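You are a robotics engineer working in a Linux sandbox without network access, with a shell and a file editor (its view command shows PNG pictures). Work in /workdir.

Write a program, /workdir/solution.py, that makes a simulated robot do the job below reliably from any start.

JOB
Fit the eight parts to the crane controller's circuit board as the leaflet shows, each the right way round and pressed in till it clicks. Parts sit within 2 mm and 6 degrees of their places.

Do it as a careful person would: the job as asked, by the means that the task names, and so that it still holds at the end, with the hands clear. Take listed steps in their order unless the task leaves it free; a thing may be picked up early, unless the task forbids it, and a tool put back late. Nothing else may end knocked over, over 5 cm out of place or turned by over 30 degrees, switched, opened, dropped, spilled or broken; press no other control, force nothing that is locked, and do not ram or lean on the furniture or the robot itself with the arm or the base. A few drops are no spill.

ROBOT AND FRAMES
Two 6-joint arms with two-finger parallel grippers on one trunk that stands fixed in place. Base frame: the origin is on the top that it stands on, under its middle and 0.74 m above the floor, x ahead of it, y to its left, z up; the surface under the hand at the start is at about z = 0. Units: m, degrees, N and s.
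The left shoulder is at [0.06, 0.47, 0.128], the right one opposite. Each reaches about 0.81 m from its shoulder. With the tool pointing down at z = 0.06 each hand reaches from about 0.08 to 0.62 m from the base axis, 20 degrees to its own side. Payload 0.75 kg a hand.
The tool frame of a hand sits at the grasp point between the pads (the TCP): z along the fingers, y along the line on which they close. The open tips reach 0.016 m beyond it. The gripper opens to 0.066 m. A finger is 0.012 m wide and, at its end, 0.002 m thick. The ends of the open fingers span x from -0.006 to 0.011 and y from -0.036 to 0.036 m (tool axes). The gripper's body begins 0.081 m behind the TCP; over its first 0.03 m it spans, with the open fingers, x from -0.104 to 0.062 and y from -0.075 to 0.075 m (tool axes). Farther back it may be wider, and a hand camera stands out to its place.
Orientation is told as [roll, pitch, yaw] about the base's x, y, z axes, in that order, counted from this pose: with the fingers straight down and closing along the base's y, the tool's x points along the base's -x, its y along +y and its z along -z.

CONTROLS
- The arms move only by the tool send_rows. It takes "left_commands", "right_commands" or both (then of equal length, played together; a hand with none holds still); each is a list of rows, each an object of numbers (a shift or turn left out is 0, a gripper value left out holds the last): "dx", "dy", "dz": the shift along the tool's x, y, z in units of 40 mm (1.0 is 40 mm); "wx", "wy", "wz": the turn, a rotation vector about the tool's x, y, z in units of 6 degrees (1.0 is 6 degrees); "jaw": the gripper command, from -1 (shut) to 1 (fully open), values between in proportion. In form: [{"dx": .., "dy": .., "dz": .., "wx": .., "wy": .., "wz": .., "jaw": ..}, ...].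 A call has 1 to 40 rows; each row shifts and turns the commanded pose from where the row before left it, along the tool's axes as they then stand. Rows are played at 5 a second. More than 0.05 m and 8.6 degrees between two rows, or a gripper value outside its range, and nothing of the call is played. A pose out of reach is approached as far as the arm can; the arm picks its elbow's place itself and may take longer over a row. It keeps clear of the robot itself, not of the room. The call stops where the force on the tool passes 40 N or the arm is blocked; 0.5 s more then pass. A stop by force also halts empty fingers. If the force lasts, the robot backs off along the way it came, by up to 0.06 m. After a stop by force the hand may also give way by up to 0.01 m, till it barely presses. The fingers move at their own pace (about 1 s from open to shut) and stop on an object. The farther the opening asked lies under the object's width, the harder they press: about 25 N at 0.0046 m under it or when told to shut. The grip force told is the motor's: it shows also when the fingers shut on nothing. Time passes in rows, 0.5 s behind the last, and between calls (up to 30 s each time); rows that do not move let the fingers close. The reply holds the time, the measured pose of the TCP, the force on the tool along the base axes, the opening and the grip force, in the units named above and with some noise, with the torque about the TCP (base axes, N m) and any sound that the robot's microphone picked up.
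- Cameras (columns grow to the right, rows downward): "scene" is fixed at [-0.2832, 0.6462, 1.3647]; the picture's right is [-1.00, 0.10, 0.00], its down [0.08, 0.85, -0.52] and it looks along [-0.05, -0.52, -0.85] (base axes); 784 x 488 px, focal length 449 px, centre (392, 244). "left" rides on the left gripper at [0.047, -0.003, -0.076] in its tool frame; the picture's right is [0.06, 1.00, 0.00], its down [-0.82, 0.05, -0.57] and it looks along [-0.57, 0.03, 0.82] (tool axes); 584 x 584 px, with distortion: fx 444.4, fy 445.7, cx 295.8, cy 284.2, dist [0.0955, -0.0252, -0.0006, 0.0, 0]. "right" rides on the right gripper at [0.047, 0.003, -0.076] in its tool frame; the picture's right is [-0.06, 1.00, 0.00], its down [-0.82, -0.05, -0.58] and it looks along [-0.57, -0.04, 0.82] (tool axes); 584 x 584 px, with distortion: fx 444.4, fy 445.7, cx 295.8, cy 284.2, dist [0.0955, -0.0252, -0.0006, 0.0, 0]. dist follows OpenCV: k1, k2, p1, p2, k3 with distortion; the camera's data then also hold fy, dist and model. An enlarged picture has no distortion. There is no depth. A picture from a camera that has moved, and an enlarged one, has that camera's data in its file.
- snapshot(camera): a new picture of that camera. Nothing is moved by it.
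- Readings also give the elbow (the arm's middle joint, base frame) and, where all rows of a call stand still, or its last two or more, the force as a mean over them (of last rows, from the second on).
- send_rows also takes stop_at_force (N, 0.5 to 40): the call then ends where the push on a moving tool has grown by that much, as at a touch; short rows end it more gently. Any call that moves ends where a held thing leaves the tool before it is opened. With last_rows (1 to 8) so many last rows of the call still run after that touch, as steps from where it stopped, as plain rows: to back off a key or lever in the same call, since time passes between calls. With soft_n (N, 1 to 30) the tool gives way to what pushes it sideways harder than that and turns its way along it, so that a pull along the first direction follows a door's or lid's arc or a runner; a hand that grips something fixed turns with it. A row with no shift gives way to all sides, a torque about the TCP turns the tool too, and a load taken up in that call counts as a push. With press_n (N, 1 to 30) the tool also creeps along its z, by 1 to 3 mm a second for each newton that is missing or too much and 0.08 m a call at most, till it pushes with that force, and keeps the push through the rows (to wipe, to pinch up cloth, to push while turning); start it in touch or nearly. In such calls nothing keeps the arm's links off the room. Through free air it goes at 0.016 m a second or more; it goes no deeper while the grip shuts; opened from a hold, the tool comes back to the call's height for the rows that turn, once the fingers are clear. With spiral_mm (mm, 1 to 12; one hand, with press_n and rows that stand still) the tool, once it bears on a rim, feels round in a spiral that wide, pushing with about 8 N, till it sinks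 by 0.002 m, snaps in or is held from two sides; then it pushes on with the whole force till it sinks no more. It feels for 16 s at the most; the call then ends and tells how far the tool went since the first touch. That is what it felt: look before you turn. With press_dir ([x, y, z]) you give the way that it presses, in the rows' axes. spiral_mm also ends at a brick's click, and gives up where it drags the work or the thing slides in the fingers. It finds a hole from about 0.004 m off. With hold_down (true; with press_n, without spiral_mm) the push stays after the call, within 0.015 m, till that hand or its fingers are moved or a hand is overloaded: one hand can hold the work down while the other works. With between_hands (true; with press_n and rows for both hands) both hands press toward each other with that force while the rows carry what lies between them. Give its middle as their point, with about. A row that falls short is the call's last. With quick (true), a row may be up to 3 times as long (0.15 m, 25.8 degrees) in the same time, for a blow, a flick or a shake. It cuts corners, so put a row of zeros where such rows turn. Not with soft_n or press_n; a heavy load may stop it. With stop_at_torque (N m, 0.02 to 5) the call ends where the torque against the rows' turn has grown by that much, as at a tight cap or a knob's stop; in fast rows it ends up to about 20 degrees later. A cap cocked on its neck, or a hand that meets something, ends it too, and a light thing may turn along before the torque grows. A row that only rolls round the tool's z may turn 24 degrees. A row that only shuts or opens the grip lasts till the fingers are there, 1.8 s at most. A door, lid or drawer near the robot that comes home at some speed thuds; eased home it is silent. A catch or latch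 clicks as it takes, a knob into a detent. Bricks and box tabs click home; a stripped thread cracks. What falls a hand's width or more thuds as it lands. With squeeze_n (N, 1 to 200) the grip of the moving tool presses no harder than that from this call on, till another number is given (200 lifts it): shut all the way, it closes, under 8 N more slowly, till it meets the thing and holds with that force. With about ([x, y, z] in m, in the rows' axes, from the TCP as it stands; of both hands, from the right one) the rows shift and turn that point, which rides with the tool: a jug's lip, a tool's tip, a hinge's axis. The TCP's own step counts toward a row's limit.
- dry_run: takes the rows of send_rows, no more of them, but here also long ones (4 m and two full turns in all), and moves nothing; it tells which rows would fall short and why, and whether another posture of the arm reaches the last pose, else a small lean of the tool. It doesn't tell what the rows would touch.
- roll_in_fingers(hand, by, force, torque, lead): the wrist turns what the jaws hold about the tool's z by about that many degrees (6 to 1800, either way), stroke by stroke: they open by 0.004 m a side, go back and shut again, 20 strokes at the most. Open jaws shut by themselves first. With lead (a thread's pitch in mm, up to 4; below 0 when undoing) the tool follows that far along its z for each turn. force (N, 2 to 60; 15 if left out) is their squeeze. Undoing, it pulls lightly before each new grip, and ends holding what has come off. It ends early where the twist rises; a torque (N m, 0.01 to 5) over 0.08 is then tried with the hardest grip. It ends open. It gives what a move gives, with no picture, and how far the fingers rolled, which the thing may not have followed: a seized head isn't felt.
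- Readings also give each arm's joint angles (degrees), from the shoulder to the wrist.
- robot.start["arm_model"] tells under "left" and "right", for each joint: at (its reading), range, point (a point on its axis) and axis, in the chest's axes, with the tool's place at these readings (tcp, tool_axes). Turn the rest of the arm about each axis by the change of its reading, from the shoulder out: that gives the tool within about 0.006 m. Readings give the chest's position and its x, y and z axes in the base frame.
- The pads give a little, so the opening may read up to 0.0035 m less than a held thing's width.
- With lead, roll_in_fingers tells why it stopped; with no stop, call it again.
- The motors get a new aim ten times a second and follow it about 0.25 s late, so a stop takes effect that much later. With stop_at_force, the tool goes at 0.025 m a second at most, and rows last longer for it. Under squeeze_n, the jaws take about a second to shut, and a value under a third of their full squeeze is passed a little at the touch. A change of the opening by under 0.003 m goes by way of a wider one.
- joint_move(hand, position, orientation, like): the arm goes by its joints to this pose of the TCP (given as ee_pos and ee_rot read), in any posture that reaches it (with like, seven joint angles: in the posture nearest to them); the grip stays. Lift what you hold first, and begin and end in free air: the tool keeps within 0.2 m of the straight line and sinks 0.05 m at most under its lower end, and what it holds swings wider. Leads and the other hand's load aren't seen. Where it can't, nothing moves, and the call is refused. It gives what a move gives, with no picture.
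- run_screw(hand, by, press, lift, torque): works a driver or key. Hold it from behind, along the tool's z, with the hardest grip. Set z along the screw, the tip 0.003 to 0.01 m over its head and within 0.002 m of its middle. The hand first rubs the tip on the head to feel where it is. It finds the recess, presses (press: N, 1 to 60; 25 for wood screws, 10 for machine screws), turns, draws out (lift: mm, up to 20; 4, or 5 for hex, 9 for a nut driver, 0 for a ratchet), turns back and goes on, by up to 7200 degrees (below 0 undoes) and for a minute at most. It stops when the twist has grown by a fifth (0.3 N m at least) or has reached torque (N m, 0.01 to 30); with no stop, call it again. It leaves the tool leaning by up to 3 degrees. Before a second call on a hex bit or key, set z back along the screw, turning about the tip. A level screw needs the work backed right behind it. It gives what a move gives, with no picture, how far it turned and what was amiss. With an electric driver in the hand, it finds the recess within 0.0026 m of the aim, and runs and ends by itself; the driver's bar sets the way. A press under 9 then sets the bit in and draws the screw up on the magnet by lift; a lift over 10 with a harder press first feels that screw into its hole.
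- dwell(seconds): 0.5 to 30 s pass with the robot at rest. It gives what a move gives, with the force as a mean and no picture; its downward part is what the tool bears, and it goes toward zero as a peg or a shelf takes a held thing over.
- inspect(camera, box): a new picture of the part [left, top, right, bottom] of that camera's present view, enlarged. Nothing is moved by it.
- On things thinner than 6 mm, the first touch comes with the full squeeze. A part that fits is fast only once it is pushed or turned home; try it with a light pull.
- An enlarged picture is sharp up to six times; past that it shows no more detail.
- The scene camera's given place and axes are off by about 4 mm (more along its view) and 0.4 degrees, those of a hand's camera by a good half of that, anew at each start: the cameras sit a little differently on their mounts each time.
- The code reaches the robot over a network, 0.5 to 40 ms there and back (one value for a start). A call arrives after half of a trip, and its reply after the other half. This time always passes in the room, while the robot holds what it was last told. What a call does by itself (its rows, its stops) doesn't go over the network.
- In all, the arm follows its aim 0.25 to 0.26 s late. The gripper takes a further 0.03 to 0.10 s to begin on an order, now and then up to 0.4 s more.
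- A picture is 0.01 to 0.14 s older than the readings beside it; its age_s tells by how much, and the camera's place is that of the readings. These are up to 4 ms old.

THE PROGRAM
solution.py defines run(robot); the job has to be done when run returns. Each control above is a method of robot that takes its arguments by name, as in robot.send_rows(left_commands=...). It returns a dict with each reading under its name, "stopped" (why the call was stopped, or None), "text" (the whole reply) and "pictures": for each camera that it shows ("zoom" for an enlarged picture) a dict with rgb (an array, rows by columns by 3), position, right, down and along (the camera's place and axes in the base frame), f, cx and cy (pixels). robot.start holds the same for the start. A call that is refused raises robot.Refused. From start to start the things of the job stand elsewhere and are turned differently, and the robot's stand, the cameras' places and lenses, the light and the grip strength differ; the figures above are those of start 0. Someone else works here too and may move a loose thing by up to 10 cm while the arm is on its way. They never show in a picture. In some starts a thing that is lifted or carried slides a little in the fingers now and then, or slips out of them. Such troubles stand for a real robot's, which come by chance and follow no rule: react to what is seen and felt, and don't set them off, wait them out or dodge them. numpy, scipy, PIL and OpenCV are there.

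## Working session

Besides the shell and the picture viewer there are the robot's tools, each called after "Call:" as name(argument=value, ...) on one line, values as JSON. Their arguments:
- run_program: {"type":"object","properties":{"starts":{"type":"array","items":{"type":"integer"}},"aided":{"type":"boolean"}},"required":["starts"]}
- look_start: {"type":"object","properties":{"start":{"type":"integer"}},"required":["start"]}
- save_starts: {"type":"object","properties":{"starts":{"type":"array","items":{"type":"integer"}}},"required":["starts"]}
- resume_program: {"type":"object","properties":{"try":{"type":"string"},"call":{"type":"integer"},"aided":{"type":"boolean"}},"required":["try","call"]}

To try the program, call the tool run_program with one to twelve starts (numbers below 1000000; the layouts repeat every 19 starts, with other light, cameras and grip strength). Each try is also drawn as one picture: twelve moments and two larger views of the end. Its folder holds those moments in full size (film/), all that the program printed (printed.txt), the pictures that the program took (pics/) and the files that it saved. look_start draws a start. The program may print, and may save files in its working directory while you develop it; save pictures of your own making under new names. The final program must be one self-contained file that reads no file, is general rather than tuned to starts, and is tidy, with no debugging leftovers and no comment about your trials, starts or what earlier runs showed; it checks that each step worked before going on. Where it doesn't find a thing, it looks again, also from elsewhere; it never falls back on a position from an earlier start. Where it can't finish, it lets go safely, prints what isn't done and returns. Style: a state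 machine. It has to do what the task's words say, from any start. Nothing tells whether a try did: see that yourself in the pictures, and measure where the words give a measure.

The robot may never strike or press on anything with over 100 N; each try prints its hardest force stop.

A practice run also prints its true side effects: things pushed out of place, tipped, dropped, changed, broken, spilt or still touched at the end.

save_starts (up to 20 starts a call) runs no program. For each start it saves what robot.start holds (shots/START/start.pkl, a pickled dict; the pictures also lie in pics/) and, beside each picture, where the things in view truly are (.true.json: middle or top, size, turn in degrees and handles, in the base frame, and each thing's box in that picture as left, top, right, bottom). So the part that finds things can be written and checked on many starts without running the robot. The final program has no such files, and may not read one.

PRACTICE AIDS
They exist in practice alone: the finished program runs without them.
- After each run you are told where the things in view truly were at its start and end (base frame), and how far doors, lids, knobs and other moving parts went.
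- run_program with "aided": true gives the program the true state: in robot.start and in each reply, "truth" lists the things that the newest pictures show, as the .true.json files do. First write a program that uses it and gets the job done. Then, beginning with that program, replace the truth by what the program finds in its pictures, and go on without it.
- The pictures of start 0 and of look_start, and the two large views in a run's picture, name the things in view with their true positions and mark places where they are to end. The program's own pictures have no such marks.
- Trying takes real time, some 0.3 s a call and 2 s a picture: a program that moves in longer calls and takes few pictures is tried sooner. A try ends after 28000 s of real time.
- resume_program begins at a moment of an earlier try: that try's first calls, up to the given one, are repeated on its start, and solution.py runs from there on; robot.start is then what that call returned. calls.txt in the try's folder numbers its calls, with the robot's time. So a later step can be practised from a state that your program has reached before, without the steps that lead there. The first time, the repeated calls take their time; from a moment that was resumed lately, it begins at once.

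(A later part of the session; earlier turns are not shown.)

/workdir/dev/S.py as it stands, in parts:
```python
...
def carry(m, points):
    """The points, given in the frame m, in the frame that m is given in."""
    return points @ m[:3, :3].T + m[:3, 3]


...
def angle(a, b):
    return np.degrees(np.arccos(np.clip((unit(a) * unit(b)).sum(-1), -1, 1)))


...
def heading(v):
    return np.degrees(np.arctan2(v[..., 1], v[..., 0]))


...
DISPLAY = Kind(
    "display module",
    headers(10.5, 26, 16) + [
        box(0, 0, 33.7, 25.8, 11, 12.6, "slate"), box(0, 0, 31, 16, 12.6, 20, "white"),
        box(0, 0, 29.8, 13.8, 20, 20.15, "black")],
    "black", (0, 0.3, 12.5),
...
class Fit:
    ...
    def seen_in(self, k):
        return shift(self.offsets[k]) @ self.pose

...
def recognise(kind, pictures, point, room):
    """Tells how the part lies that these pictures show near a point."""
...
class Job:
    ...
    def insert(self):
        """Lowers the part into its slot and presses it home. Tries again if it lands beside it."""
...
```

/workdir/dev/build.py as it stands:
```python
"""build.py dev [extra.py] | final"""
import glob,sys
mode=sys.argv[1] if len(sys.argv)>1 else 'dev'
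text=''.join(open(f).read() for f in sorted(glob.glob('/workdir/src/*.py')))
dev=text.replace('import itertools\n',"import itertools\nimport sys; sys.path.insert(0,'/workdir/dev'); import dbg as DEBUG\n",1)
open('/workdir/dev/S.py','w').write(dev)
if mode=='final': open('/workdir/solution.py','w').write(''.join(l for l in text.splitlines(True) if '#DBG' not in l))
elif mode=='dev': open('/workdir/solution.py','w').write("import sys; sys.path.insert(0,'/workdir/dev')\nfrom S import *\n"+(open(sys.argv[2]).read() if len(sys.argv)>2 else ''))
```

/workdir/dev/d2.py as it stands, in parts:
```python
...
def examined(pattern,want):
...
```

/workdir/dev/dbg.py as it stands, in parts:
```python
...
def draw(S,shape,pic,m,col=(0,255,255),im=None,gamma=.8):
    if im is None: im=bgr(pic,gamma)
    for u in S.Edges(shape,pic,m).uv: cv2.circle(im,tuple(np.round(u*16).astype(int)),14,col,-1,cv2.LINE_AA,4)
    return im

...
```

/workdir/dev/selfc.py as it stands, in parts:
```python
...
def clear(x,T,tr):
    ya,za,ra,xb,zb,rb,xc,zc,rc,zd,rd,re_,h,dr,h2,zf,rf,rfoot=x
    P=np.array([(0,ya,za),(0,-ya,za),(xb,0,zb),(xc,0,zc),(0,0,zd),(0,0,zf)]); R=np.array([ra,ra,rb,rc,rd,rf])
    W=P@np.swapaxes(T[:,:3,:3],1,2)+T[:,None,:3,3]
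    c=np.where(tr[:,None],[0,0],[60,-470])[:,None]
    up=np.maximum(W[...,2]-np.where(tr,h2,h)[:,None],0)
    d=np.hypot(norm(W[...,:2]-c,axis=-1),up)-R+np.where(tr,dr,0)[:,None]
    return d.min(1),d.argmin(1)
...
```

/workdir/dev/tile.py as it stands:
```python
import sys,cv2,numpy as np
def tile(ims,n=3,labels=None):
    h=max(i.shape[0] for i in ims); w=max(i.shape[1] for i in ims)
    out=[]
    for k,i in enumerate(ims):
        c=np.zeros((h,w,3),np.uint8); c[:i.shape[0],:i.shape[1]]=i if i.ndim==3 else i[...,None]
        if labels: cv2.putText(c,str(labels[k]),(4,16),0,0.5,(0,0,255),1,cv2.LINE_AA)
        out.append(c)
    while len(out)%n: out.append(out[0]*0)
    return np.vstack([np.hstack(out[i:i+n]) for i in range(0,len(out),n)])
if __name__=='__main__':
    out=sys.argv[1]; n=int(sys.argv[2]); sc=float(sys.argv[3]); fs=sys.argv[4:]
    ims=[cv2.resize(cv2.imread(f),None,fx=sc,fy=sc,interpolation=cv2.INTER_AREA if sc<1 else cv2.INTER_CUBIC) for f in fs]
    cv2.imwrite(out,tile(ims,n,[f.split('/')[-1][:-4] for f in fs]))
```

```bash
cd /workdir; cat dev/dbg.py; cat dev/lg.sh; cat dev/d2.py; cat dev/rr.sh; cat dev/tt.sh
```

```text
import pickle,numpy as np,cv2,time
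np.set_printoptions(precision=2,suppress=True,linewidth=200)
tried=[]; moves=[]; pics=[]; on=False; robot=None; notes=[]; calls=0; truth={}; clock=0.0
def slim(r): return {k:v for k,v in r.items() if k not in('pictures','truth')}
class Counted:
    def __init__(s,r): s._r=r; s.start=r.start; s.Refused=r.Refused; take(r.start)
    def __getattr__(s,n):
        f=getattr(s._r,n)
        def g(**k):
            global calls
            calls+=1; r=f(**k); take(r); return r
        return g
def take(r):
    global clock,last_truth
    clock=r.get('time',clock)
    if r.get('pictures') and r.get('truth') is not None: last_truth=r['truth']
last_truth=None
def begin(r):
    global on,robot
    on=True; robot=Counted(r)
    if resume_from: robot.start=pickle.load(open('/workdir/shots/0/start.pkl','rb'))
    return robot
def say(*a):
    print('[%d %.0fs]'%(calls,clock),*[('%.2f'%x if isinstance(x,(float,np.floating)) else x) for x in a],file=open('log.txt','a'))
def sent(arm,last,rows,options):
    if on: moves.append(dict(side=arm.side,call=calls,cmd=np.array(last),q=arm.q.copy(),opt=options,n=len(rows),r=slim(arm.reply),lag=arm.lag.copy(),aim=getattr(arm,'aim',None)))
def picture(arm,data,pic):
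    pic.index=len(pics)
    if on: pics.append(dict(side=arm.side,call=calls,data=dict(data,rgb=cv2.imencode('.jpg',data['rgb'][:,:,::-1],[cv2.IMWRITE_JPEG_QUALITY,97,cv2.IMWRITE_JPEG_SAMPLING_FACTOR,cv2.IMWRITE_JPEG_SAMPLING_FACTOR_444])[1]),q=arm.q.copy(),gains=arm.gains,width=arm.width,camera=pic.camera,tool=arm.tool,time=arm.reply['time'],truth=last_truth))
def note(tag,**k):
    if on: notes.append(dict(tag=tag,pic=len(pics)-1,call=calls,**k))
def save():
    import resource; say('memory',resource.getrusage(0).ru_maxrss//1024,'cpu',time.process_time())
    pickle.dump(dict(moves=moves,pics=pics,notes=notes,start=slim(robot.start)),open('dbg.pkl','wb'))
def load(run):
    import glob
    d=pickle.load(open(glob.glob(f'/workdir/runs/{run}*/dbg.pkl')[0],'rb'))
    for p in d['pics']: p['data']['rgb']=cv2.imdecode(p['data']['rgb'],1)[:,:,::-1].copy()
    return d
def repic(S,p):
    return S.Picture(p['data'],p['camera'],p.get('gains',1.)).without([S.carry(p['tool'],c) for c in S.finger_solids(p['width'])])
def bgr(pic,gamma=.8,mask=True):
    im=(255*(np.clip(pic.image[:,:,::-1],0,255)/255.)**gamma).astype(np.uint8).copy()
    if mask: im[pic.free==0]=im[pic.free==0]//2+np.uint8([60,0,0])
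    return im
def draw(S,shape,pic,m,col=(0,255,255),im=None,gamma=.8):
    if im is None: im=bgr(pic,gamma)
    for u in S.Edges(shape,pic,m).uv: cv2.circle(im,tuple(np.round(u*16).astype(int)),14,col,-1,cv2.LINE_AA,4)
    return im

def true_near(name,point):
    T=[t for t in last_truth or [] if 'tilt' in t and t['size'][0]<.06]
    if not T: return None
    t=min(T,key=lambda t:np.linalg.norm(np.array(t['centre'])*1000-point))
    return t['name'][:6],np.array(t['centre'])*1000,t['yaw'],t['tilt']
def sighted(seen,best,thing,job,pictures,kinds):
    import S
    note('examine',pics=[p.index for p in pictures[-3:]],point=thing.point,kinds=[k.name for k in kinds],board=job.room.board)
    if best: note('part',kind=best.kind.name,pose=best.pose,quality=best.quality,thing=thing.point,n=0)
    else: note('none',kind=thing.kind.name,thing=thing.point)
    say('seen',[s and (s.kind.name[:6],round(s.merit),round(s.lead),round(float(s.quality),2)) for s in seen],
        best and (S.carry(best.pose,best.kind.centre).round(),round(S.heading(best.pose[:3,0])),round(S.angle(best.pose[:3,2],S.Z)),'low %.1f'%S.carry(best.pose,best.kind.hull)[:,2].min()),'TRUE',true_near('',thing.point))
def planned(job):
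    import S
    p=job.plan; say('plan',job.slot.kind.name,p.arm.side,'fits' if p.fits else 'down at %s rest %d'%(p.goal[:3,3].round(),S.angle(p.resting[:3,2],S.Z)),'width',p.width,p.opening,'slant',round(S.angle((p.start@p.grasp)[:3,2],-S.Z)),round(S.angle((p.goal@p.grasp)[:3,2],-S.Z)),'' if p.fits else 'roll %d'%S.angle(p.goal[2,:3],p.resting[2,:3]))
class P(pickle.Pickler):
    def persistent_id(s,o):
        import S
        if o is robot: return 'robot'
        if isinstance(o,S.Kind): return o.name
class U(pickle.Unpickler):
    def persistent_load(s,i):
        import S
        return robot if i=='robot' else next(k for k in S.KINDS if k.name==i)
def checkpoint(job):
    if on: P(open('job%d.pkl'%calls,'wb')).dump(job)
def restore(path):
    global calls
    import re; calls=int(re.findall(r'job(\d+)',path)[-1]); return U(open(path,'rb')).load()
resume_from=None
def resume(job,state):
    if resume_from:
        job=restore(resume_from); return job,job.pick
    return job,state
def trouble(t,T):
    import traceback
    say('TROUBLE',t,'' if isinstance(t,T) else 'BUG '+traceback.format_exc()[-600:])
#!/bin/bash
# lg.sh run [grep pattern]
grep -v -e '-- ' -e push -e sight_board /workdir/runs/$1*/log.txt | sed 's/array//g; s/np.float64//g; s/  */ /g' | grep -E "${2:-.}" | cut -c1-${3:-220}
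"""display recognition over both data sets"""
import os; os.environ['OMP_NUM_THREADS']=os.environ['OPENBLAS_NUM_THREADS']='1'
import sys; sys.path.insert(0,'/workdir/dev')
from data import *
from r1 import errors,right
cv2.setNumThreads(1)
def examined(pattern,want):
    for r in sorted(os.path.basename(r) for r in glob.glob('/workdir/runs/'+pattern)):
        if not os.path.exists(f'/workdir/runs/{r}/dbg.pkl'): continue
        d=dbg.load(r)
        for n in d['notes']:
            if n['tag']=='examine' and len(n['pics'])==2 and want(n):
                room=Room(); room.board=n['board']; room.refresh()
                T=[t for t in d['pics'][n['pics'][-1]]['truth'] or [] if t['name'] in K and norm(np.array(t['centre'])*1000-n['point'])<25]
                yield dict(id=r[1:3]+'/'+r[9:]+'/%d'%n['call'],kinds=[K[k] for k in n['kinds']],room=room,pics=[dbg.repic(S,d['pics'][i]) for i in n['pics']],point=n['point'],true=T[0] if T else None)
if __name__=='__main__':
    if not os.path.exists('/tmp/disp.pkl'):
        C=[c for c in cases() if c['kind'] is DISPLAY]+list(examined('01[67]_*',lambda n:n['kinds'][0][0]=='d'))
        for c in C:
            c.pop('kind',0); c.pop('kinds',0); c['board']=c.pop('room').board; c['pics']=c['pics'][:2]
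            for p in c['pics']: p.image=p.image.astype(np.float16); p.maps={}
        pickle.dump(C,open('/tmp/disp.pkl','wb'))
    exec(sys.argv[1]); out=[]
    for c in pickle.load(open('/tmp/disp.pkl','rb')):
        for p in c['pics']: p.image=p.image.astype(np.float32)
        room=Room(); room.board=c['board']; room.refresh(); dbg.tried.clear()
        s=recognise(S.DISPLAY,c['pics'],c['point'],room); t=c['true']
        tag='FALSE' if t is None or t['name'][0]!='d' or c['id'][:2]=='20' else ('ok' if right(DISPLAY,s.pose,t) else 'BAD')+str(t['tilt'])
        out.append('%s %s %.0f/%.0f/%.2f'%(c['id'],tag,s.merit,s.lead,s.quality)); c.clear()
    print(' | '.join(o for o in out if 'ok0' not in o)); v=np.array([[float(x) for x in o.split()[-1].split('/')] for o in out if 'ok0' in o]); print('upright',len(v),v.min(0),np.median(v,0))
#!/bin/bash
# rr.sh nviews filter settings...
cd /workdir; python dev/build.py lib
(timeout 560 python dev/r1.py 0 2 "$@" > /tmp/a0.txt 2>&1 & timeout 560 python dev/r1.py 1 2 "$@" > /tmp/a1.txt 2>&1; wait); cat /tmp/a0.txt /tmp/a1.txt > /tmp/a.txt; grep -c ok /tmp/a.txt; grep -v ok /tmp/a.txt
grep ok /tmp/a.txt | awk '{for(i=1;i<=NF;i++) if($i=="lead" && $(i+1)<15 || $i=="q" && $(i+1)<.5) {print; break}}'
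#!/bin/bash
cd /workdir; python dev/build.py lib
(timeout 550 python dev/t5.py 0 2 "$@" > /tmp/t0.txt 2>&1 & timeout 550 python dev/t5.py 1 2 "$@" > /tmp/t1.txt 2>&1; wait); cat /tmp/t0.txt /tmp/t1.txt | sort -n
```

```bash
cd /workdir; cat src/c_vision.py
```

```text
# ---------------------------------------------------------------- seeing

# Hue, its tolerance, and the ranges of saturation and brightness.
TINTS = {
    "blue": (224, 14, 0.35, 0.95, 0.12, 1), "red": (3, 7, 0.42, 1, 0.15, 1),
    "orange": (28, 4, 0.66, 1, 0.25, 1), "green": (124, 14, 0.35, 0.85, 0.12, 1),
    "rose": (356, 12, 0.33, 0.55, 0.2, 0.8), "yellow": (41, 6, 0.66, 1, 0.25, 1),
    "hole": (36, 10, 0.66, 1, 0.1, 0.7), "black": (0, 180, 0, 0.35, 0, 0.24),
    "slate": (0, 180, 0, 0.35, 0, 0.4), "metal": (40, 180, 0, 0.35, 0.3, 1),
    "white": (40, 180, 0, 0.35, 0.3, 1),
    "board": (138, 20, 0.3, 1, 0.15, 0.9), "cloth": (180, 14, 0.3, 1, 0.1, 0.9)}


def to_hsv(image):
    hsv = cv2.cvtColor(image / 255, cv2.COLOR_RGB2HSV)
    hsv[..., 1] *= 1.04 * hsv[..., 2] / (hsv[..., 2] + 0.04)
    return hsv


def strangeness(hsv, tint):
    """0 where the colours are of this tint, rising ever more slowly as they differ from it."""
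    hue, sat, val = hsv[..., 0], hsv[..., 1], hsv[..., 2]

    def beyond(x, low, high):
        return np.maximum(np.maximum(low - x, x - high), 0)

    off_hue = np.radians(np.maximum(np.abs(wrap(hue - tint[0])) - tint[1], 0)) * sat
    return np.log1p((off_hue ** 2 + beyond(sat, *tint[2:4]) ** 2) * (val / (val + 0.1) / 0.07) ** 2
                    + (beyond(np.sqrt(val), tint[4] ** 0.5, tint[5] ** 0.5) / 0.045) ** 2)


def sample(image, uv, border=cv2.BORDER_REPLICATE):
    uv = uv.astype(np.float32)
    return cv2.remap(image, uv[..., 0], uv[..., 1], cv2.INTER_LINEAR, borderMode=border)


class Picture:
    """A picture without distortion. `free` marks where nothing known hides the view."""

    def __init__(self, data, camera, gains=1.0):
        self.camera, self.f, self.middle = camera, data["f"], np.array([data["cx"], data["cy"]])
        self.image = (data["rgb"] * gains).astype(np.float32)
        self.free = np.full(self.image.shape[:2], 255, np.uint8)
        if "dist" in data:
            ideal = np.array([[self.f, 0, data["cx"]], [0, self.f, data["cy"]], [0, 0, 1]])
            lens = ideal.copy()
            lens[1, 1] = data["fy"]
            self.image, self.free = (cv2.undistort(a, lens, np.array(data["dist"], float), None, ideal)
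                                     for a in (self.image, self.free))
        self.free = cv2.erode((self.free == 255).astype(np.uint8), np.ones((7, 7)), borderValue=0)
        self.maps = {}

    def blurred(self, sigma):
        sigma = round(sigma * 4) / 4
        if sigma not in self.maps:
            self.maps[sigma] = cv2.GaussianBlur(self.image, (0, 0), sigma)
        return self.maps[sigma]

    def unlike(self, material):
        """For each pixel, how strange its colour would be on this material."""
        if material not in self.maps:
            self.maps[material] = strangeness(to_hsv(self.blurred(1.0)), TINTS[material])
        return self.maps[material]

    def project(self, local):
        return local[..., :2] / np.maximum(local[..., 2:], 1) * self.f + self.middle

    def pixel(self, points):
        return self.project(carry(inv(self.camera), points))

    def rays(self, uv):
        """Rays through these pixels in the base frame, one unit deep."""
        local = np.concatenate([(uv - self.middle) / self.f, np.ones(uv.shape[:-1] + (1,))], -1)
        return local @ self.camera[:3, :3].T

    def at_height(self, uv, height):
        rays, eye = self.rays(uv), self.camera[:3, 3]
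        return eye + rays * (height - eye[2]) / np.minimum(rays[..., 2:], -1e-3)

    def scale(self, point):
        """Pixels to the mm at this point."""
        return self.f / max(carry(inv(self.camera), point)[2], 20)

    def shows(self, uv):
        flat = uv.reshape(-1, 1, 2)
        if not len(flat):
            return np.zeros(uv.shape[:-1], bool)
        size = np.array(self.free.shape[::-1]) - 1
        index = np.clip(np.round(flat[:, 0]), 0, size).astype(int)
        return self.free[index[:, 1], index[:, 0]].reshape(uv.shape[:-1]) > 0

    def without(self, solids, margin=1.0):
        """The same picture with these solids, widened by `margin`, marked as hidden."""
        other = copy.copy(self)
        other.free = self.free.copy()
        for corners in solids:
            local = carry(inv(self.camera), corners)
            if local[:, 2].max() > 20:
                local[:, 2] = np.maximum(local[:, 2], 8)
                outline = cv2.convexHull(np.clip(self.project(local), -3e4, 3e4).astype(np.int32))
                cv2.fillConvexPoly(other.free, outline, 0)
                cv2.polylines(other.free, [outline], True, 0, int(2 * margin * self.f / local[:, 2].max()) + 3)
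        return other


def white_balance(pictures):
    """The gains for red, green and blue that make the table in these pictures a middle grey."""
    colours = np.vstack([picture.blurred(1.5)[picture.free > 0][::7] for picture in pictures])
    _, sat, val = to_hsv(colours[None])[0].T
    grey = colours[(sat < 0.14) & (val > 0.3) & (val < 0.95)]
    if len(grey) < 500:
        return np.ones(3)
    return np.median(grey[:, 1:2] / grey, 0) * [1, 1, 0.97] * 150 / np.median(grey[:, 1])


class Edges:
    """The points on a shape's edges that a picture shows, and the materials on their two sides."""

    def __init__(self, shape, picture, m, aside=1.5):
        points = carry(m, shape.points)
        depth, uv = carry(inv(picture.camera), points)[:, 2], picture.pixel(points)
        tangent = picture.pixel(points + 0.1 * shape.along @ m[:3, :3].T) - uv
        keep = np.flatnonzero((depth > 15) & picture.shows(uv)
                              & (norm(tangent, axis=1) * depth / picture.f > 0.02))
        eye = carry(inv(m), picture.camera[:3, 3])

        def cast(pixels):
            return shape.cast(eye, picture.rays(pixels) @ m[:3, :3])

        keep = keep[cast(uv[keep])[0] > depth[keep] - 0.15]
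        across = unit(tangent[keep, ::-1] * [1, -1])
        (_, a, normal_a), (_, b, normal_b) = (cast(uv[keep] + s * aside * across) for s in (-1, 1))
        a, b = shape.material[a], shape.material[b]
        clear = (a != b) | ((a != "ground") & ((normal_a * normal_b).sum(1) < 0.6))
        self.points, self.uv = shape.points[keep[clear]], uv[keep[clear]]
        self.across, self.sides = across[clear], (a[clear], b[clear])


def steepest(picture, uv, across, reach, blur, sides=None):
    """How far along `across` the nearest clear step in colour lies, and how clear it is (0 to 1).

    With `sides`, a step counts only as far as it leads from the one material to the other.
    """
    pitch = max(0.5, blur / 2)
    offsets = np.arange(-int(reach / pitch) - 4, int(reach / pitch) + 5) * pitch
    spots = uv[:, None] + across[:, None] * offsets[:, None]
    profile = sample(picture.blurred(blur), spots)
    slope = norm(profile[:, 4:-2] - profile[:, 2:-4], axis=2) / (2 * pitch)
    slope *= np.sqrt(130 / (profile[:, 3:-3].mean(2) + 20))
    inner, offsets = slope[:, 1:-1], offsets[4:-4]
    clear = np.clip(inner * blur / 6, 0, 1) * ((inner >= slope[:, :-2]) & (inner > slope[:, 2:]))
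    if sides is not None:
        strange, step = np.zeros((2,) + inner.shape)
        for material in TINTS.keys() & set(np.concatenate(sides)):
            unlike = sample(picture.unlike(material), spots)
            a, b = (1.0 * (side == material)[:, None] for side in sides)
            strange += a * unlike[:, :-8] + b * unlike[:, 8:]
            step += (a - b) * (unlike[:, 8:] - unlike[:, :-8])
        clear *= np.exp(-strange / 5) * (0.5 + 0.5 * np.tanh(step + 0.3))
    merit = clear * inner ** 0.25 * np.exp(-0.7 * (offsets / reach) ** 2)
    best, rows = merit.argmax(1), np.arange(len(uv))
    a, b, c = (slope[rows, best + k] for k in range(3))
    fine = np.clip((a - c) / np.minimum(a - 2 * b + c, -1e-6) / 2, -0.5, 0.5)
    return offsets[best] + pitch * fine, clear[rows, best]


class Fit:
    """Moves a shape till its edges lie on those in some pictures.

    spread: how far the pose may be expected to differ from the first one, as turns and shifts
    about the given axes. The last picture counts as taken from exactly where its camera is
    held to be; the others may lie a little off.
    """

    def __init__(self, shape, pictures, start, spread=(30, 30, 30, 30, 30, 30), axes=np.eye(3)):
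        self.shape, self.pictures, self.pose, self.expected = shape, pictures, start, start
        both = np.kron(np.eye(2), axes)
        self.prior = both @ np.diag(1 / np.square(spread, dtype=float)) @ both.T
        self.offsets = np.zeros((len(pictures), 3))
        self.certainty, self.support, self.count = self.prior, 0.0, 0

    def seen_in(self, k):
        return shift(self.offsets[k]) @ self.pose

    def scale(self, k):
        return self.pictures[k].scale(carry(self.pose, self.shape.centre))

    def by_edges(self, *reaches):
        for reach in reaches:
            edges = [Edges(self.shape, p, self.seen_in(k)) for k, p in enumerate(self.pictures)]
            for _ in range(2):
                marks = []
                for k, (picture, e) in enumerate(zip(self.pictures, edges)):
                    if len(e.points):
                        pixels = max(2.0, reach * self.scale(k))
                        uv = picture.pixel(carry(self.seen_in(k), e.points))
                        off, weight = steepest(picture, uv, e.across, pixels, max(0.75, pixels / 5), e.sides)
                        marks.append((k, e.points, e.across, (uv * e.across).sum(1) + off, weight,
                                      pixels / 2.5))
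                self.solve(marks)
        return self

    def solve(self, marks):
        count = len(self.pictures)
        looseness = np.repeat([0.8] * (count - 1) + [0.01], 3)
        for _ in range(3):
            normal = np.diag(np.r_[np.zeros(6), 1 / looseness ** 2])
            normal[:6, :6] = self.prior
            pull = normal @ np.r_[step_between(self.pose, self.expected, self.shape.centre),
                                  -self.offsets.ravel()]
            self.support, self.count = 0.0, 0
            for k, points, across, goal, weight, tolerance in marks:
                picture, m = self.pictures[k], self.seen_in(k)
                points = carry(m, points)
                local = carry(inv(picture.camera), points)
                miss = goal - (picture.project(local) * across).sum(1)
                slope = (np.c_[across, -(across * local[:, :2]).sum(1) / local[:, 2]]
                         * (picture.f / local[:, 2:])) @ picture.camera[:3, :3].T
                jacobian = np.zeros((len(miss), len(pull)))
                jacobian[:, :3] = np.radians(np.cross(points - carry(m, self.shape.centre), slope))
                jacobian[:, 3:6] = jacobian[:, 6 + 3 * k:9 + 3 * k] = slope
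                weight = weight / (1 + (miss / tolerance) ** 2) ** 2
                self.support, self.count = self.support + weight.sum(), self.count + len(miss)
                weight = weight / (1 + (0.25 * self.scale(k)) ** 2 + tolerance ** 2)
                normal += jacobian.T @ (jacobian * weight[:, None])
                pull += jacobian.T @ (weight * miss)
            step = np.linalg.solve(normal, pull)
            self.pose = nudge(self.pose, step[:6], self.shape.centre)
            self.offsets += step[6:].reshape(-1, 3)
            self.certainty = normal[:6, :6]

    @property
    def quality(self):
        """The share of the edge points that found their edge."""
        return self.support / max(self.count, 20)


def finger_mount(picture, mount, width):
    """The camera's pose in the tool frame, corrected by where the picture shows the fingers."""
    points, along = [], []
    for side in (-1, 1):
        tip, root = finger_section(0, width, side), finger_section(1, width, side)
        for a, b, spots in ((tip[2], root[2], np.linspace(0.05, 0.6, 14)),
                            (tip[0], tip[1], np.linspace(0.15, 0.85, 10)),
                            (tip[0], root[0], np.linspace(0.05, 1, 18))):
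            points += [a + (b - a) * k for k in spots]
            along += [unit(b - a)] * len(spots)
    points, along = np.array(points), np.array(along)
    picture.image, picture.maps = np.sqrt(np.minimum(picture.image, 130)) * 16, {}

    def pixels(move, where):
        return picture.project(carry(inv(shift(move) @ mount), where))

    def refine(move, stages):
        for reach, blur in stages:
            uv = pixels(move, points)
            across = unit((pixels(move, points + 0.1 * along) - uv)[:, ::-1] * [1, -1])
            off, weight = steepest(picture, uv, across, reach, blur)
            found = least_squares(lambda x: (((pixels(x, points) - uv) * across).sum(1) - off) * weight,
                                  move, loss="cauchy", f_scale=reach / 4)
            move = found.x
        return (weight * (np.abs(found.fun) < 0.8)).mean(), move

    stages = ((22, 3), (14, 2), (8, 1.5), (4, 1), (2.5, 0.75))
    quality, move = max((refine(np.array([x, y, 0.0]), stages) for x in (-3, 0, 3) for y in (-2, 2)),
                        key=lambda tried: tried[0])
    return shift(move) @ mount, quality


def board_guesses(picture):
    """Rough poses of the board, from laying its plan over the green in the picture."""
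    pitch = 2.0
    green = (np.exp(-picture.unlike("board")) - 0.4) * picture.free
    centre = picture.at_height(picture.middle, BOARD_HEIGHT)
    steps = np.arange(-130, 131) * pitch
    grid = np.dstack(np.meshgrid(steps, steps) + (np.zeros((len(steps),) * 2),))
    plan = np.full((76, 110), -0.6, np.float32)
    for corners, material in BOARD_SOLIDS[:1] + BOARD_SOLIDS[2:]:
        outline = cv2.convexHull(np.round(corners[:, :2] / pitch + [54.5, 37.5]).astype(np.int32))
        cv2.fillConvexPoly(plan, outline, 1.0 if material in ("board", "green") else -1.0)
    found = []
    for yaw in range(-180, 180, 4):
        m = pose(spin(yaw * Z), centre)
        flat = sample(green.astype(np.float32), picture.pixel(carry(m, grid)), cv2.BORDER_CONSTANT)
        _, merit, _, (u, v) = cv2.minMaxLoc(cv2.matchTemplate(flat, plan, cv2.TM_CCORR))
        found.append((merit, yaw, m @ shift([(u + 54.5 - 130) * pitch, (v + 37.5 - 130) * pitch, 0])))
    found.sort(key=lambda guess: -guess[0])
    other = next(guess for guess in found if abs(wrap(guess[1] - found[0][1])) > 150)
    return [found[0][2], other[2]]
```

```bash
cd /workdir; dev/lg.sh 024_start11 | sed -n '1,200p' | grep -n -i -E "displ" | head -30; cat dev/show.py; cat dev/data.py; cat dev/r1.py
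```

```text
4:[49 92s] seen [('displa', -11, 7, 0.25)] (([ 97., -295., 4.]), -1, 156, 'low -9.4') TRUE ('termin', ([ 34., -179., 11.]), -151.0, 0)
12:[80 189s] seen [('displa', 427, 72, 0.69)] (([275., 183., 23.]), 100, 0, 'low 12.7') TRUE ('displa', ([277., 179., 24.]), -80.0, 0)
24:[112 235s] plan display module left fits width 31 46 slant 0 0 
67:[230 355s] TROUBLE the display module doesn't go in as it is held 
69:[240 368s] seen [('displa', 548, 39, 0.76)] (([183., 143., 23.]), 90, 0, 'low 13.0') TRUE ('displa', ([185., 141., 24.]), 89.0, 0)
70:[240 368s] plan display module left fits width 31 46 slant 0 0 
79:[267 405s] checked displ 0.69 [ 0.52 -0.12 0.38 0.07 0.52 -0.77] True ('displa', ([216., 21., 35.]), -90.0, 1)
160:[487 707s] checked displ 0.67 [ 0.17 -0.02 0.08 -0.14 0.26 -0.07] None ('displa', ([216., 20., 35.]), -90.0, 0)
"""show.py run first last [step] : tiles pictures with their overlays"""
import sys; sys.path.insert(0,'/workdir/dev')
import dbg,S
from S import *
from tile import tile
K={k.name:k for k in KINDS}
d=dbg.load(sys.argv[1]); a,b=int(sys.argv[2]),int(sys.argv[3]); size=int(sys.argv[4]) if len(sys.argv)>4 else 400; ims=[]; lab=[]
for i,p in enumerate(d['pics']):
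    if not a<=p['call']<=b: continue
    pic=dbg.repic(S,p); im=dbg.bgr(pic,.8,False); hull=[]
    for n in d['notes']:
        if n['pic']!=i: continue
        if n['tag']=='part': dbg.draw(S,K[n['kind']],pic,n['pose'],im=im); hull=[carry(n['pose'],K[n['kind']].hull)]
        if n['tag']=='hover':
            room=Room()
            for s,f in zip(room.slots,n['filled']): s.filled=f
            room.refresh(); dbg.draw(S,room.board_shape,pic.without(hull),n['pose'],(255,0,255),im=im)
    ims.append(cv2.resize(im,(size,size),interpolation=cv2.INTER_AREA)); lab.append('%d %s'%(p['call'],p['side'][0]))
cv2.imwrite('/tmp/o.png',tile(ims,min(len(ims),1900//size),lab))
"""the close-up data set"""
import sys; sys.path.insert(0,'/workdir/dev')
import dbg,S,glob,pickle,os
from S import *
K={k.name:k for k in KINDS}
def runs(): return sorted(os.path.basename(r) for r in glob.glob('/workdir/runs/01[34]_*'))
def cases(which=None):
    for r in runs():
        if which and not any(r.endswith('start%d'%w) for w in which): continue
        d=dbg.load(r); room=Room(); n=next(n for n in d['notes'] if n['tag']=='room')
        room.board,room.leaflet,room.cloths=n['board'],n['leaflet'],n['cloths']; room.refresh()
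        for n in d['notes']:
            if n['tag']=='views':
                kind=K[n['true']['name']]
                yield dict(id=r[9:]+n['name'][:3]+n['name'][-1],kind=kind,room=room,pics=[dbg.repic(S,d['pics'][i]) for i in n['pics']],point=n['point'],true=n['true'])

def crop(pic,point,radius):
    u=pic.pixel(point); r=radius*pic.scale(point); lo=np.maximum(u-r,0).astype(int); hi=(u+r).astype(int)
    pic.image=pic.image[lo[1]:hi[1],lo[0]:hi[0]].copy(); pic.free=pic.free[lo[1]:hi[1],lo[0]:hi[0]].copy(); pic.middle=pic.middle-lo; pic.maps={}
    pic.free[[0,-1]]=0; pic.free[:,[0,-1]]=0
    return pic
"""recognise over the data set: r1.py part nparts nviews [filter] [PAR settings]"""
import os; os.environ['OMP_NUM_THREADS']=os.environ['OPENBLAS_NUM_THREADS']='1'
import sys,time; sys.path.insert(0,'/workdir/dev')
from data import *
cv2.setNumThreads(1)
def errors(kind,m,true):
    c=carry(m,kind.centre)-np.array(true['centre'])*1000
    tilt=angle(m[:3,2],Z)-true['tilt']; yaw=wrap(heading(m[:3,0])-true['yaw'])
    if kind.twins==2: yaw=wrap(2*yaw)/2
    if kind.twins==0 or abs(m[2,0])>.9: yaw=0
    return norm(c),tilt,yaw
def right(kind,m,true):
    e=errors(kind,m,true); return e[0]<12 and abs(e[1])<8 and abs(e[2])<10
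if __name__=='__main__':
    part,parts,nv=map(int,sys.argv[1:4]); filt=sys.argv[4] if len(sys.argv)>4 else 'True'
    for a in sys.argv[5:]: exec('PAR.'+a)
    out=[]
    for i,c in enumerate(cases([19+k for k in range(19) if k%parts==part])):
        kind=c['kind']; id=c['id']; tilt=c['true']['tilt']
        if not eval(filt) or len(c['pics'])<2: continue
        outlines_of(kind); dbg.tried.clear(); t=time.time()
        s=recognise(kind,c['pics'][:nv],c['point'],c['room'])
        ok=right(kind,s.pose,c['true']); ranks=[j for j,x in enumerate(dbg.tried) if right(kind,x[0][1],c['true'])]
        print(id,'ok ' if ok else 'BAD','tilt',tilt,'err',np.round(errors(kind,s.pose,c['true']),1),'merit %.0f lead %.0f q %.2f'%(s.merit,s.lead,s.quality),ranks,'%.1fs'%(time.time()-t),flush=True)
        out.append(dict(id=id,pose=s.pose,ok=ok,tried=[(x[0],x[1],x[2],x[3],[x[4].seen_in(k) for k in range(len(x[4].pictures))],right(kind,x[0][1],c['true'])) for x in dbg.tried]))
    pickle.dump(out,open('/tmp/r1_%d.pkl'%part,'wb'))
```

```bash
cd /workdir; python dev/build.py lib; cat > /tmp/q1.py <<'E'
import sys; sys.path.insert(0,'/workdir/dev')
from d2 import *
from tile import tile
for c in examined('024_start11',lambda n:n['call']==80):
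    dbg.tried.clear()
    s=recognise(DISPLAY,c['pics'],c['point'],c['room'])
    print(c['true'])
    for t in dbg.tried:
        m=t[0][1]; print(round(t[0][0]),carry(m,DISPLAY.centre).round(1),round(heading(m[:3,0])),round(angle(m[:3,2],Z)),t[0][3],t[1].round(),t[4].offsets.round(1).ravel())
    ims=[]
    fits=[max(dbg.tried,key=lambda t:t[0][0])[4],dbg.tried[-1][4]]
    for k,p in enumerate(c['pics']):
        ims.append(dbg.bgr(p,.55))
        for f in fits: ims.append(dbg.draw(S,DISPLAY,p,f.seen_in(k),gamma=.55))
    cv2.imwrite('/tmp/o.png',tile([cv2.resize(i,(600,600)) for i in ims],3))
E
timeout 200 python /tmp/q1.py
```

```text
None
182 [273.4 191.1  22.9] -80 0 0.5 [160. 379.  40. 114. 832. 881.] [ 0.6 -2.8  0.6 -0.   0.  -0. ]
13 [277.  188.8  22.2] 82 180 0.5 [ 53. 248.  13.  66. 603. 840.] [-0.4 -0.5  0.3  0.   0.  -0. ]
-87 [281.5 186.2   9.8] 88 123 0.5 [ 42. 203.  12. 102. 458. 726.] [-0.5 -0.5  0.4  0.   0.  -0. ]
-41 [276.3 193.2  27.5] 91 0 0.5 [ 67. 367.  23. 112. 878. 842.] [ 0.2 -0.5  0.3 -0.   0.  -0. ]
24 [274.6 189.6  21.8] -173 180 0.5 [ 78. 307.   6.  52. 596. 838.] [ 1.   1.1 -1.3 -0.  -0.   0. ]
346 [274.8 183.2  23. ] -80 3 30 [221. 382.  51. 117. 518. 841.] [ 0.  -0.8 -0.2 -0.   0.   0. ]
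55 [274.5 183.9  20.6] -78 15 30 [103. 372.  34. 136. 742. 920.] [ 0.7  0.9 -0.3 -0.  -0.   0. ]
113 [276.1 184.   24.9] 96 18 30 [120. 352.  39. 147. 543. 745.] [-0.3  0.9  0.   0.  -0.  -0. ]
281 [274.4 185.2  22.8] 101 0 30 [193. 376.  52. 116. 684. 851.] [-0.2  0.8 -0.1  0.  -0.   0. ]
-18 [277.1 185.6  18.5] 98 63 30 [105. 384.  26. 154. 596. 828.] [ 0.4 -0.2  0.1 -0.   0.  -0. ]
32 [281.9 189.1  26.7] 88 91 30 [ 88. 298.  21. 150. 616. 748.] [-0.6  0.4 -0.3  0.  -0.   0. ]
429 [274.8 183.1  22.9] 100 0 30 [257. 370.  55. 114. 535. 822.] [-0.  -0.1  0.   0.   0.  -0. ]
```

View /tmp/o.png

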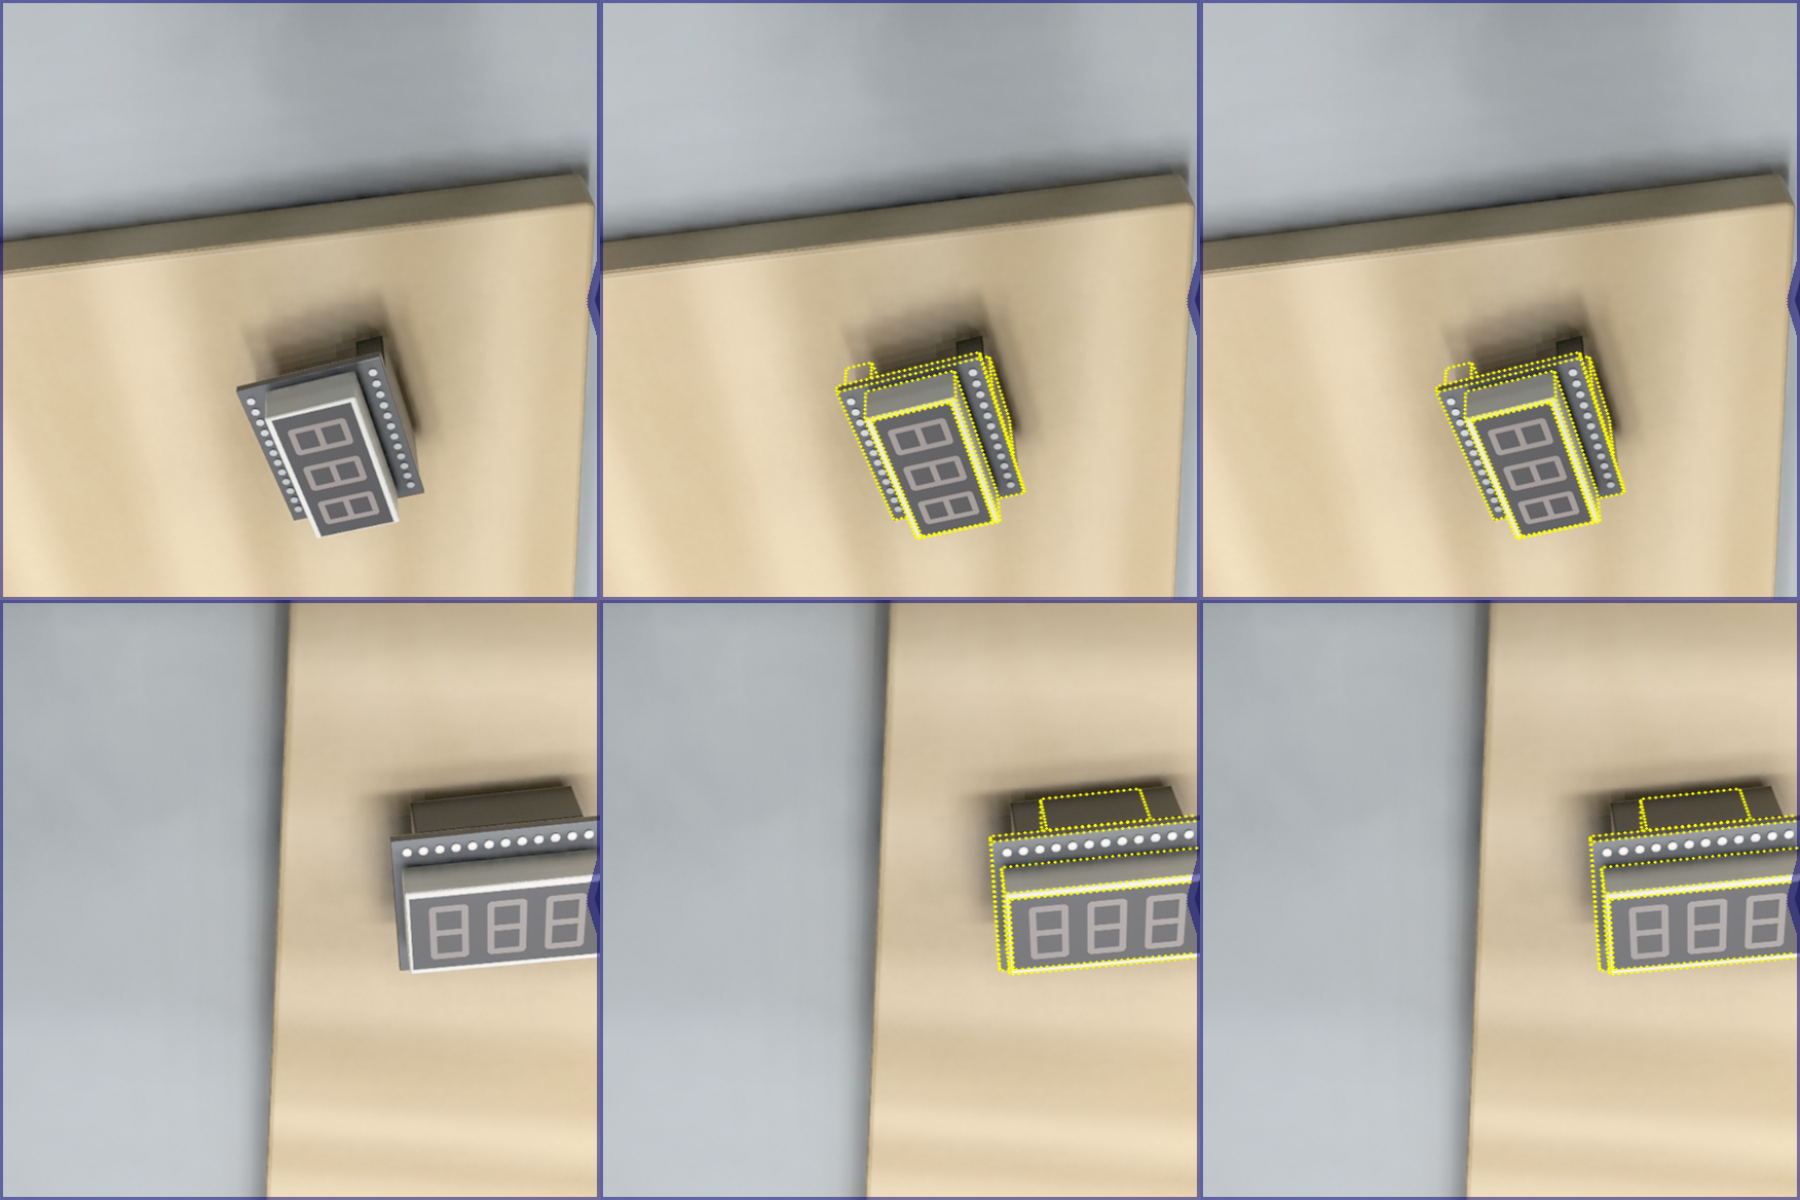

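```bash
cd /workdir; dev/lg.sh 024_start11 | sed -n '24,80p' | cut -c1-170; grep -h push runs/024_start11/log.txt | sed -n '6,24p' | cut -c1-150
```

```text
[112 235s] plan display module left fits width 31 46 slant 0 0 
[114 239s] relocated 0.74 544.00 [-1.32 0.06 0.49 -0.18 0.07 -1.07]
[117 242s] reach [-0.73 -1.26 -0.13] [ 1.5 -0.3 3.7]
[118 244s] gripped 29.80 31
[120 245s] held 0.80 421.07 [ 0.38 -0.16 -0.23 -0.35 -0.15 0.27]
[123 252s] held 0.71 373.78 [ 0.16 1.06 0.22 0.28 -0.11 0.32]
[123 252s] board 0.55 286 [-0.06 0.04 0.05 -0.49 0.05 -0.15]
[128 259s] dipped [ 0.07 0.04 -0.18 -0.04 0.5 6.04] [ 0.6 -2. 12.9] None
[137 265s] held 0.68 328.07 [ 0.13 5.32 0.09 1.35 0. -0.77]
[137 265s] board 0.55 256 [ 0.03 -0.11 0.11 -0.56 0.04 0.23]
[137 265s] pressed [-0.56 5.6 0.1 0.26 1.1 4.79]
[139 266s] held 0.67 323.72 [ 0.06 -0.2 0.02 -0.23 -0.24 0.35]
[139 266s] board 0.58 275 [-0.08 -0.01 0.11 -0.45 0.05 0.36]
[147 278s] dipped [-0.16 0.01 -0.31 0.46 -1.23 5.06] [ 1.1 -3.1 11.3] None
[156 284s] held 0.65 276.68 [ 0.1 0.34 0.08 0.35 0.18 -0.53]
[156 284s] board 0.61 257 [-0.07 0.01 0.07 -0.45 0.26 0.08]
[156 284s] pressed [-0.45 0.52 0.01 0.2 0.22 6.02]
[158 285s] held 0.67 275.23 [-0. 0.25 0.07 0.17 0.02 -0.19]
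[158 285s] board 0.62 276 [-0.1 -0.03 0.06 -0.66 0.12 0.27]
[166 296s] dipped [-0.13 0.08 0.09 -0.01 -0.39 6.11] [-0.5 0.1 8.7] None
[175 302s] held 0.63 261.07 [-0.05 -0.1 -0.04 -0.09 0. 0.1 ]
[175 302s] board 0.61 256 [-0.09 -0.01 0.14 -0.45 0.16 0.19]
[175 302s] pressed [-0.49 0.27 0.41 0.19 -0.13 6.08]
[177 304s] held 0.67 266.14 [-0.1 0.42 0. 0.23 0.03 -0.19]
[177 304s] board 0.61 271 [-0.09 0. 0.1 -0.5 0.17 0.35]
[185 315s] dipped [-0.2 0.09 -0.21 -0.25 -0. 6.08] [-0.8 -3.1 13.6] None
[194 321s] held 0.64 265.33 [-0.07 -0.41 -0.02 -0.18 -0. 0.02]
[194 321s] board 0.61 255 [-0.04 0.03 0.11 -0.64 0.24 0.14]
[194 321s] pressed [-0.27 -0.16 0.19 0.15 0.27 6.29]
[196 323s] held 0.64 254.52 [-0.07 0.46 -0.03 0.19 0.03 -0.06]
[196 323s] board 0.59 274 [-0.08 0.01 -0.02 -0.46 0.32 0.04]
[204 333s] dipped [-0.18 -0.07 -0.14 0.1 0.63 6.2 ] [-0.4 -2.7 14. ] None
[212 339s] held 0.64 265.76 [-0.14 -0.51 0.02 -0.21 0.04 0.08]
[212 339s] board 0.62 252 [-0.01 0.03 0. -0.35 0.16 -0. ]
[212 339s] pressed [-0.29 -0.19 0.11 0.16 0.82 6.28]
[214 340s] held 0.65 259.93 [-0.03 0.67 -0.09 0.33 0.01 -0.19]
[214 340s] board 0.60 270 [-0.1 -0.01 -0.02 -0.1 0.12 0.17]
[219 347s] dipped [-0.1 0.02 -0.16 -0.23 -0.08 6.35] [-0.3 -0.3 11.5] None
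[228 354s] held 0.63 262.63 [ 0.03 -0.45 0.03 -0.27 -0.01 0.18]
[228 354s] board 0.61 256 [-0.06 0.01 0.03 -0.19 0.27 0.07]
[228 354s] pressed [-0.55 -0.15 0.09 0.14 0.25 6.28]
[230 355s] held 0.66 260.85 [-0.06 0.61 0.01 0.28 0.03 -0.14]
[230 355s] board 0.60 274 [-0.1 -0. -0.04 -0.23 0.01 0.56]
[230 355s] TROUBLE the display module doesn't go in as it is held 
[233 361s] down [-0.13 0.57 0.36 -0.11 -0.26 2.72] [-2. 0.8 14. ]
[240 368s] seen [('displa', 548, 39, 0.76)] (([183., 143., 23.]), 90, 0, 'low 13.0') TRUE ('displa', ([185., 141., 24.]), 89.0, 0)
[240 368s] plan display module left fits width 31 46 slant 0 0 
[242 374s] relocated 0.78 551.01 [-0.2 0.08 0.01 0.01 0.17 -0.72]
[243 376s] reach [ 0.13 -0.85 1.43] [ 0.4 -1.3 3.6]
[244 377s] gripped 29.80 31
[246 378s] held 0.88 479.97 [-0.65 -0.21 0.27 -0.11 0.16 0.63]
[249 386s] held 0.72 366.84 [-0.07 1.19 0.01 0.36 -0.01 0.22]
[249 386s] board 0.55 286 [-0.07 0.05 0.03 -0.39 0.28 -0.13]
[257 396s] dipped [-0.08 -0.07 -0.2 0.32 -0.1 4.81] [-0.1 -0.1 8.4] None
[267 405s] board 0.56 358 [-0.07 -0.1 -0.07 -0.22 0.34 0.1 ]
[267 405s] checked displ 0.69 [ 0.52 -0.12 0.38 0.07 0.52 -0.77] True ('displa', ([216., 21., 35.]), -90.0, 1)
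[267 405s] plan motor driver right fits width 14 29 slant 0 0 
[129 259s] push 7 [-0.13  0.04 -0.19 -0.14  0.32  6.02] [ 0.9 -2.9 12.2] None
[130 260s] push 11 [-0.33 -0.06 -0.09 -0.11  0.36  6.  ] [ 3.3 -7.9 14.7] None
[131 261s] push 15 [-0.43  0.15  0.    0.11  0.53  5.6 ] [ 0.6 -2.3 16.2] None
[132 262s] push 19 [-0.43  0.05  0.1   0.93  0.63  4.69] [ 0.8  0.1 17.9] None
[133 262s] push 23 [-0.33  0.15  0.11  1.29  0.86  4.21] [ 0.5  2.5 22.5] None
[134 263s] push 27 [-0.23  0.04  0.11  1.33  0.89  4.01] [-0.2  2.4 24.8] None
[135 264s] push 31 [-0.23  0.04  0.11  1.43  0.89  3.91] [ 0.8 -0.8 30.7] None
[148 278s] push 7 [-0.36  0.01 -0.24  0.36 -1.15  5.04] [ 0.1  0.  10.1] None
[149 279s] push 11 [-0.36  0.11 -0.04  0.42 -1.05  4.95] [ 2.1 -7.6 15.2] None
[150 280s] push 15 [-0.36  0.21 -0.04  0.38 -0.95  4.85] [ 2.2 -4.6 17.5] None
[151 280s] push 19 [-0.36  0.21 -0.04  0.29 -0.95  4.75] [ 2.6 -6.9 21.8] None
[152 281s] push 23 [-0.46  0.11 -0.05  0.32 -0.78  4.74] [  3.4 -10.8  24.4] None
[153 282s] push 27 [-0.46  0.11 -0.05  0.31 -0.18  4.64] [ 2.2 -1.9 24.6] None
[154 283s] push 31 [-0.46  0.21 -0.05  0.37  0.12  4.54] [ 1.  -1.6 30.6] None
[167 297s] push 7 [-0.23  0.08  0.07 -0.09 -0.59  6.  ] [-0.5  1.9  9.9] None
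[168 298s] push 11 [-0.43  0.08  0.05 -0.19 -0.64  5.98] [ 1.  -4.  14.2] None
[169 299s] push 15 [-0.33  0.08  0.06 -0.19 -0.51  5.89] [ 1.  -3.2 18.7] None
[170 299s] push 19 [-0.33  0.08  0.06 -0.2  -0.41  5.79] [ 0.9 -2.2 21.9] None
[171 300s] push 23 [-0.43  0.08  0.15 -0.2  -0.45  5.68] [ 1.9 -6.8 27.2] None
```

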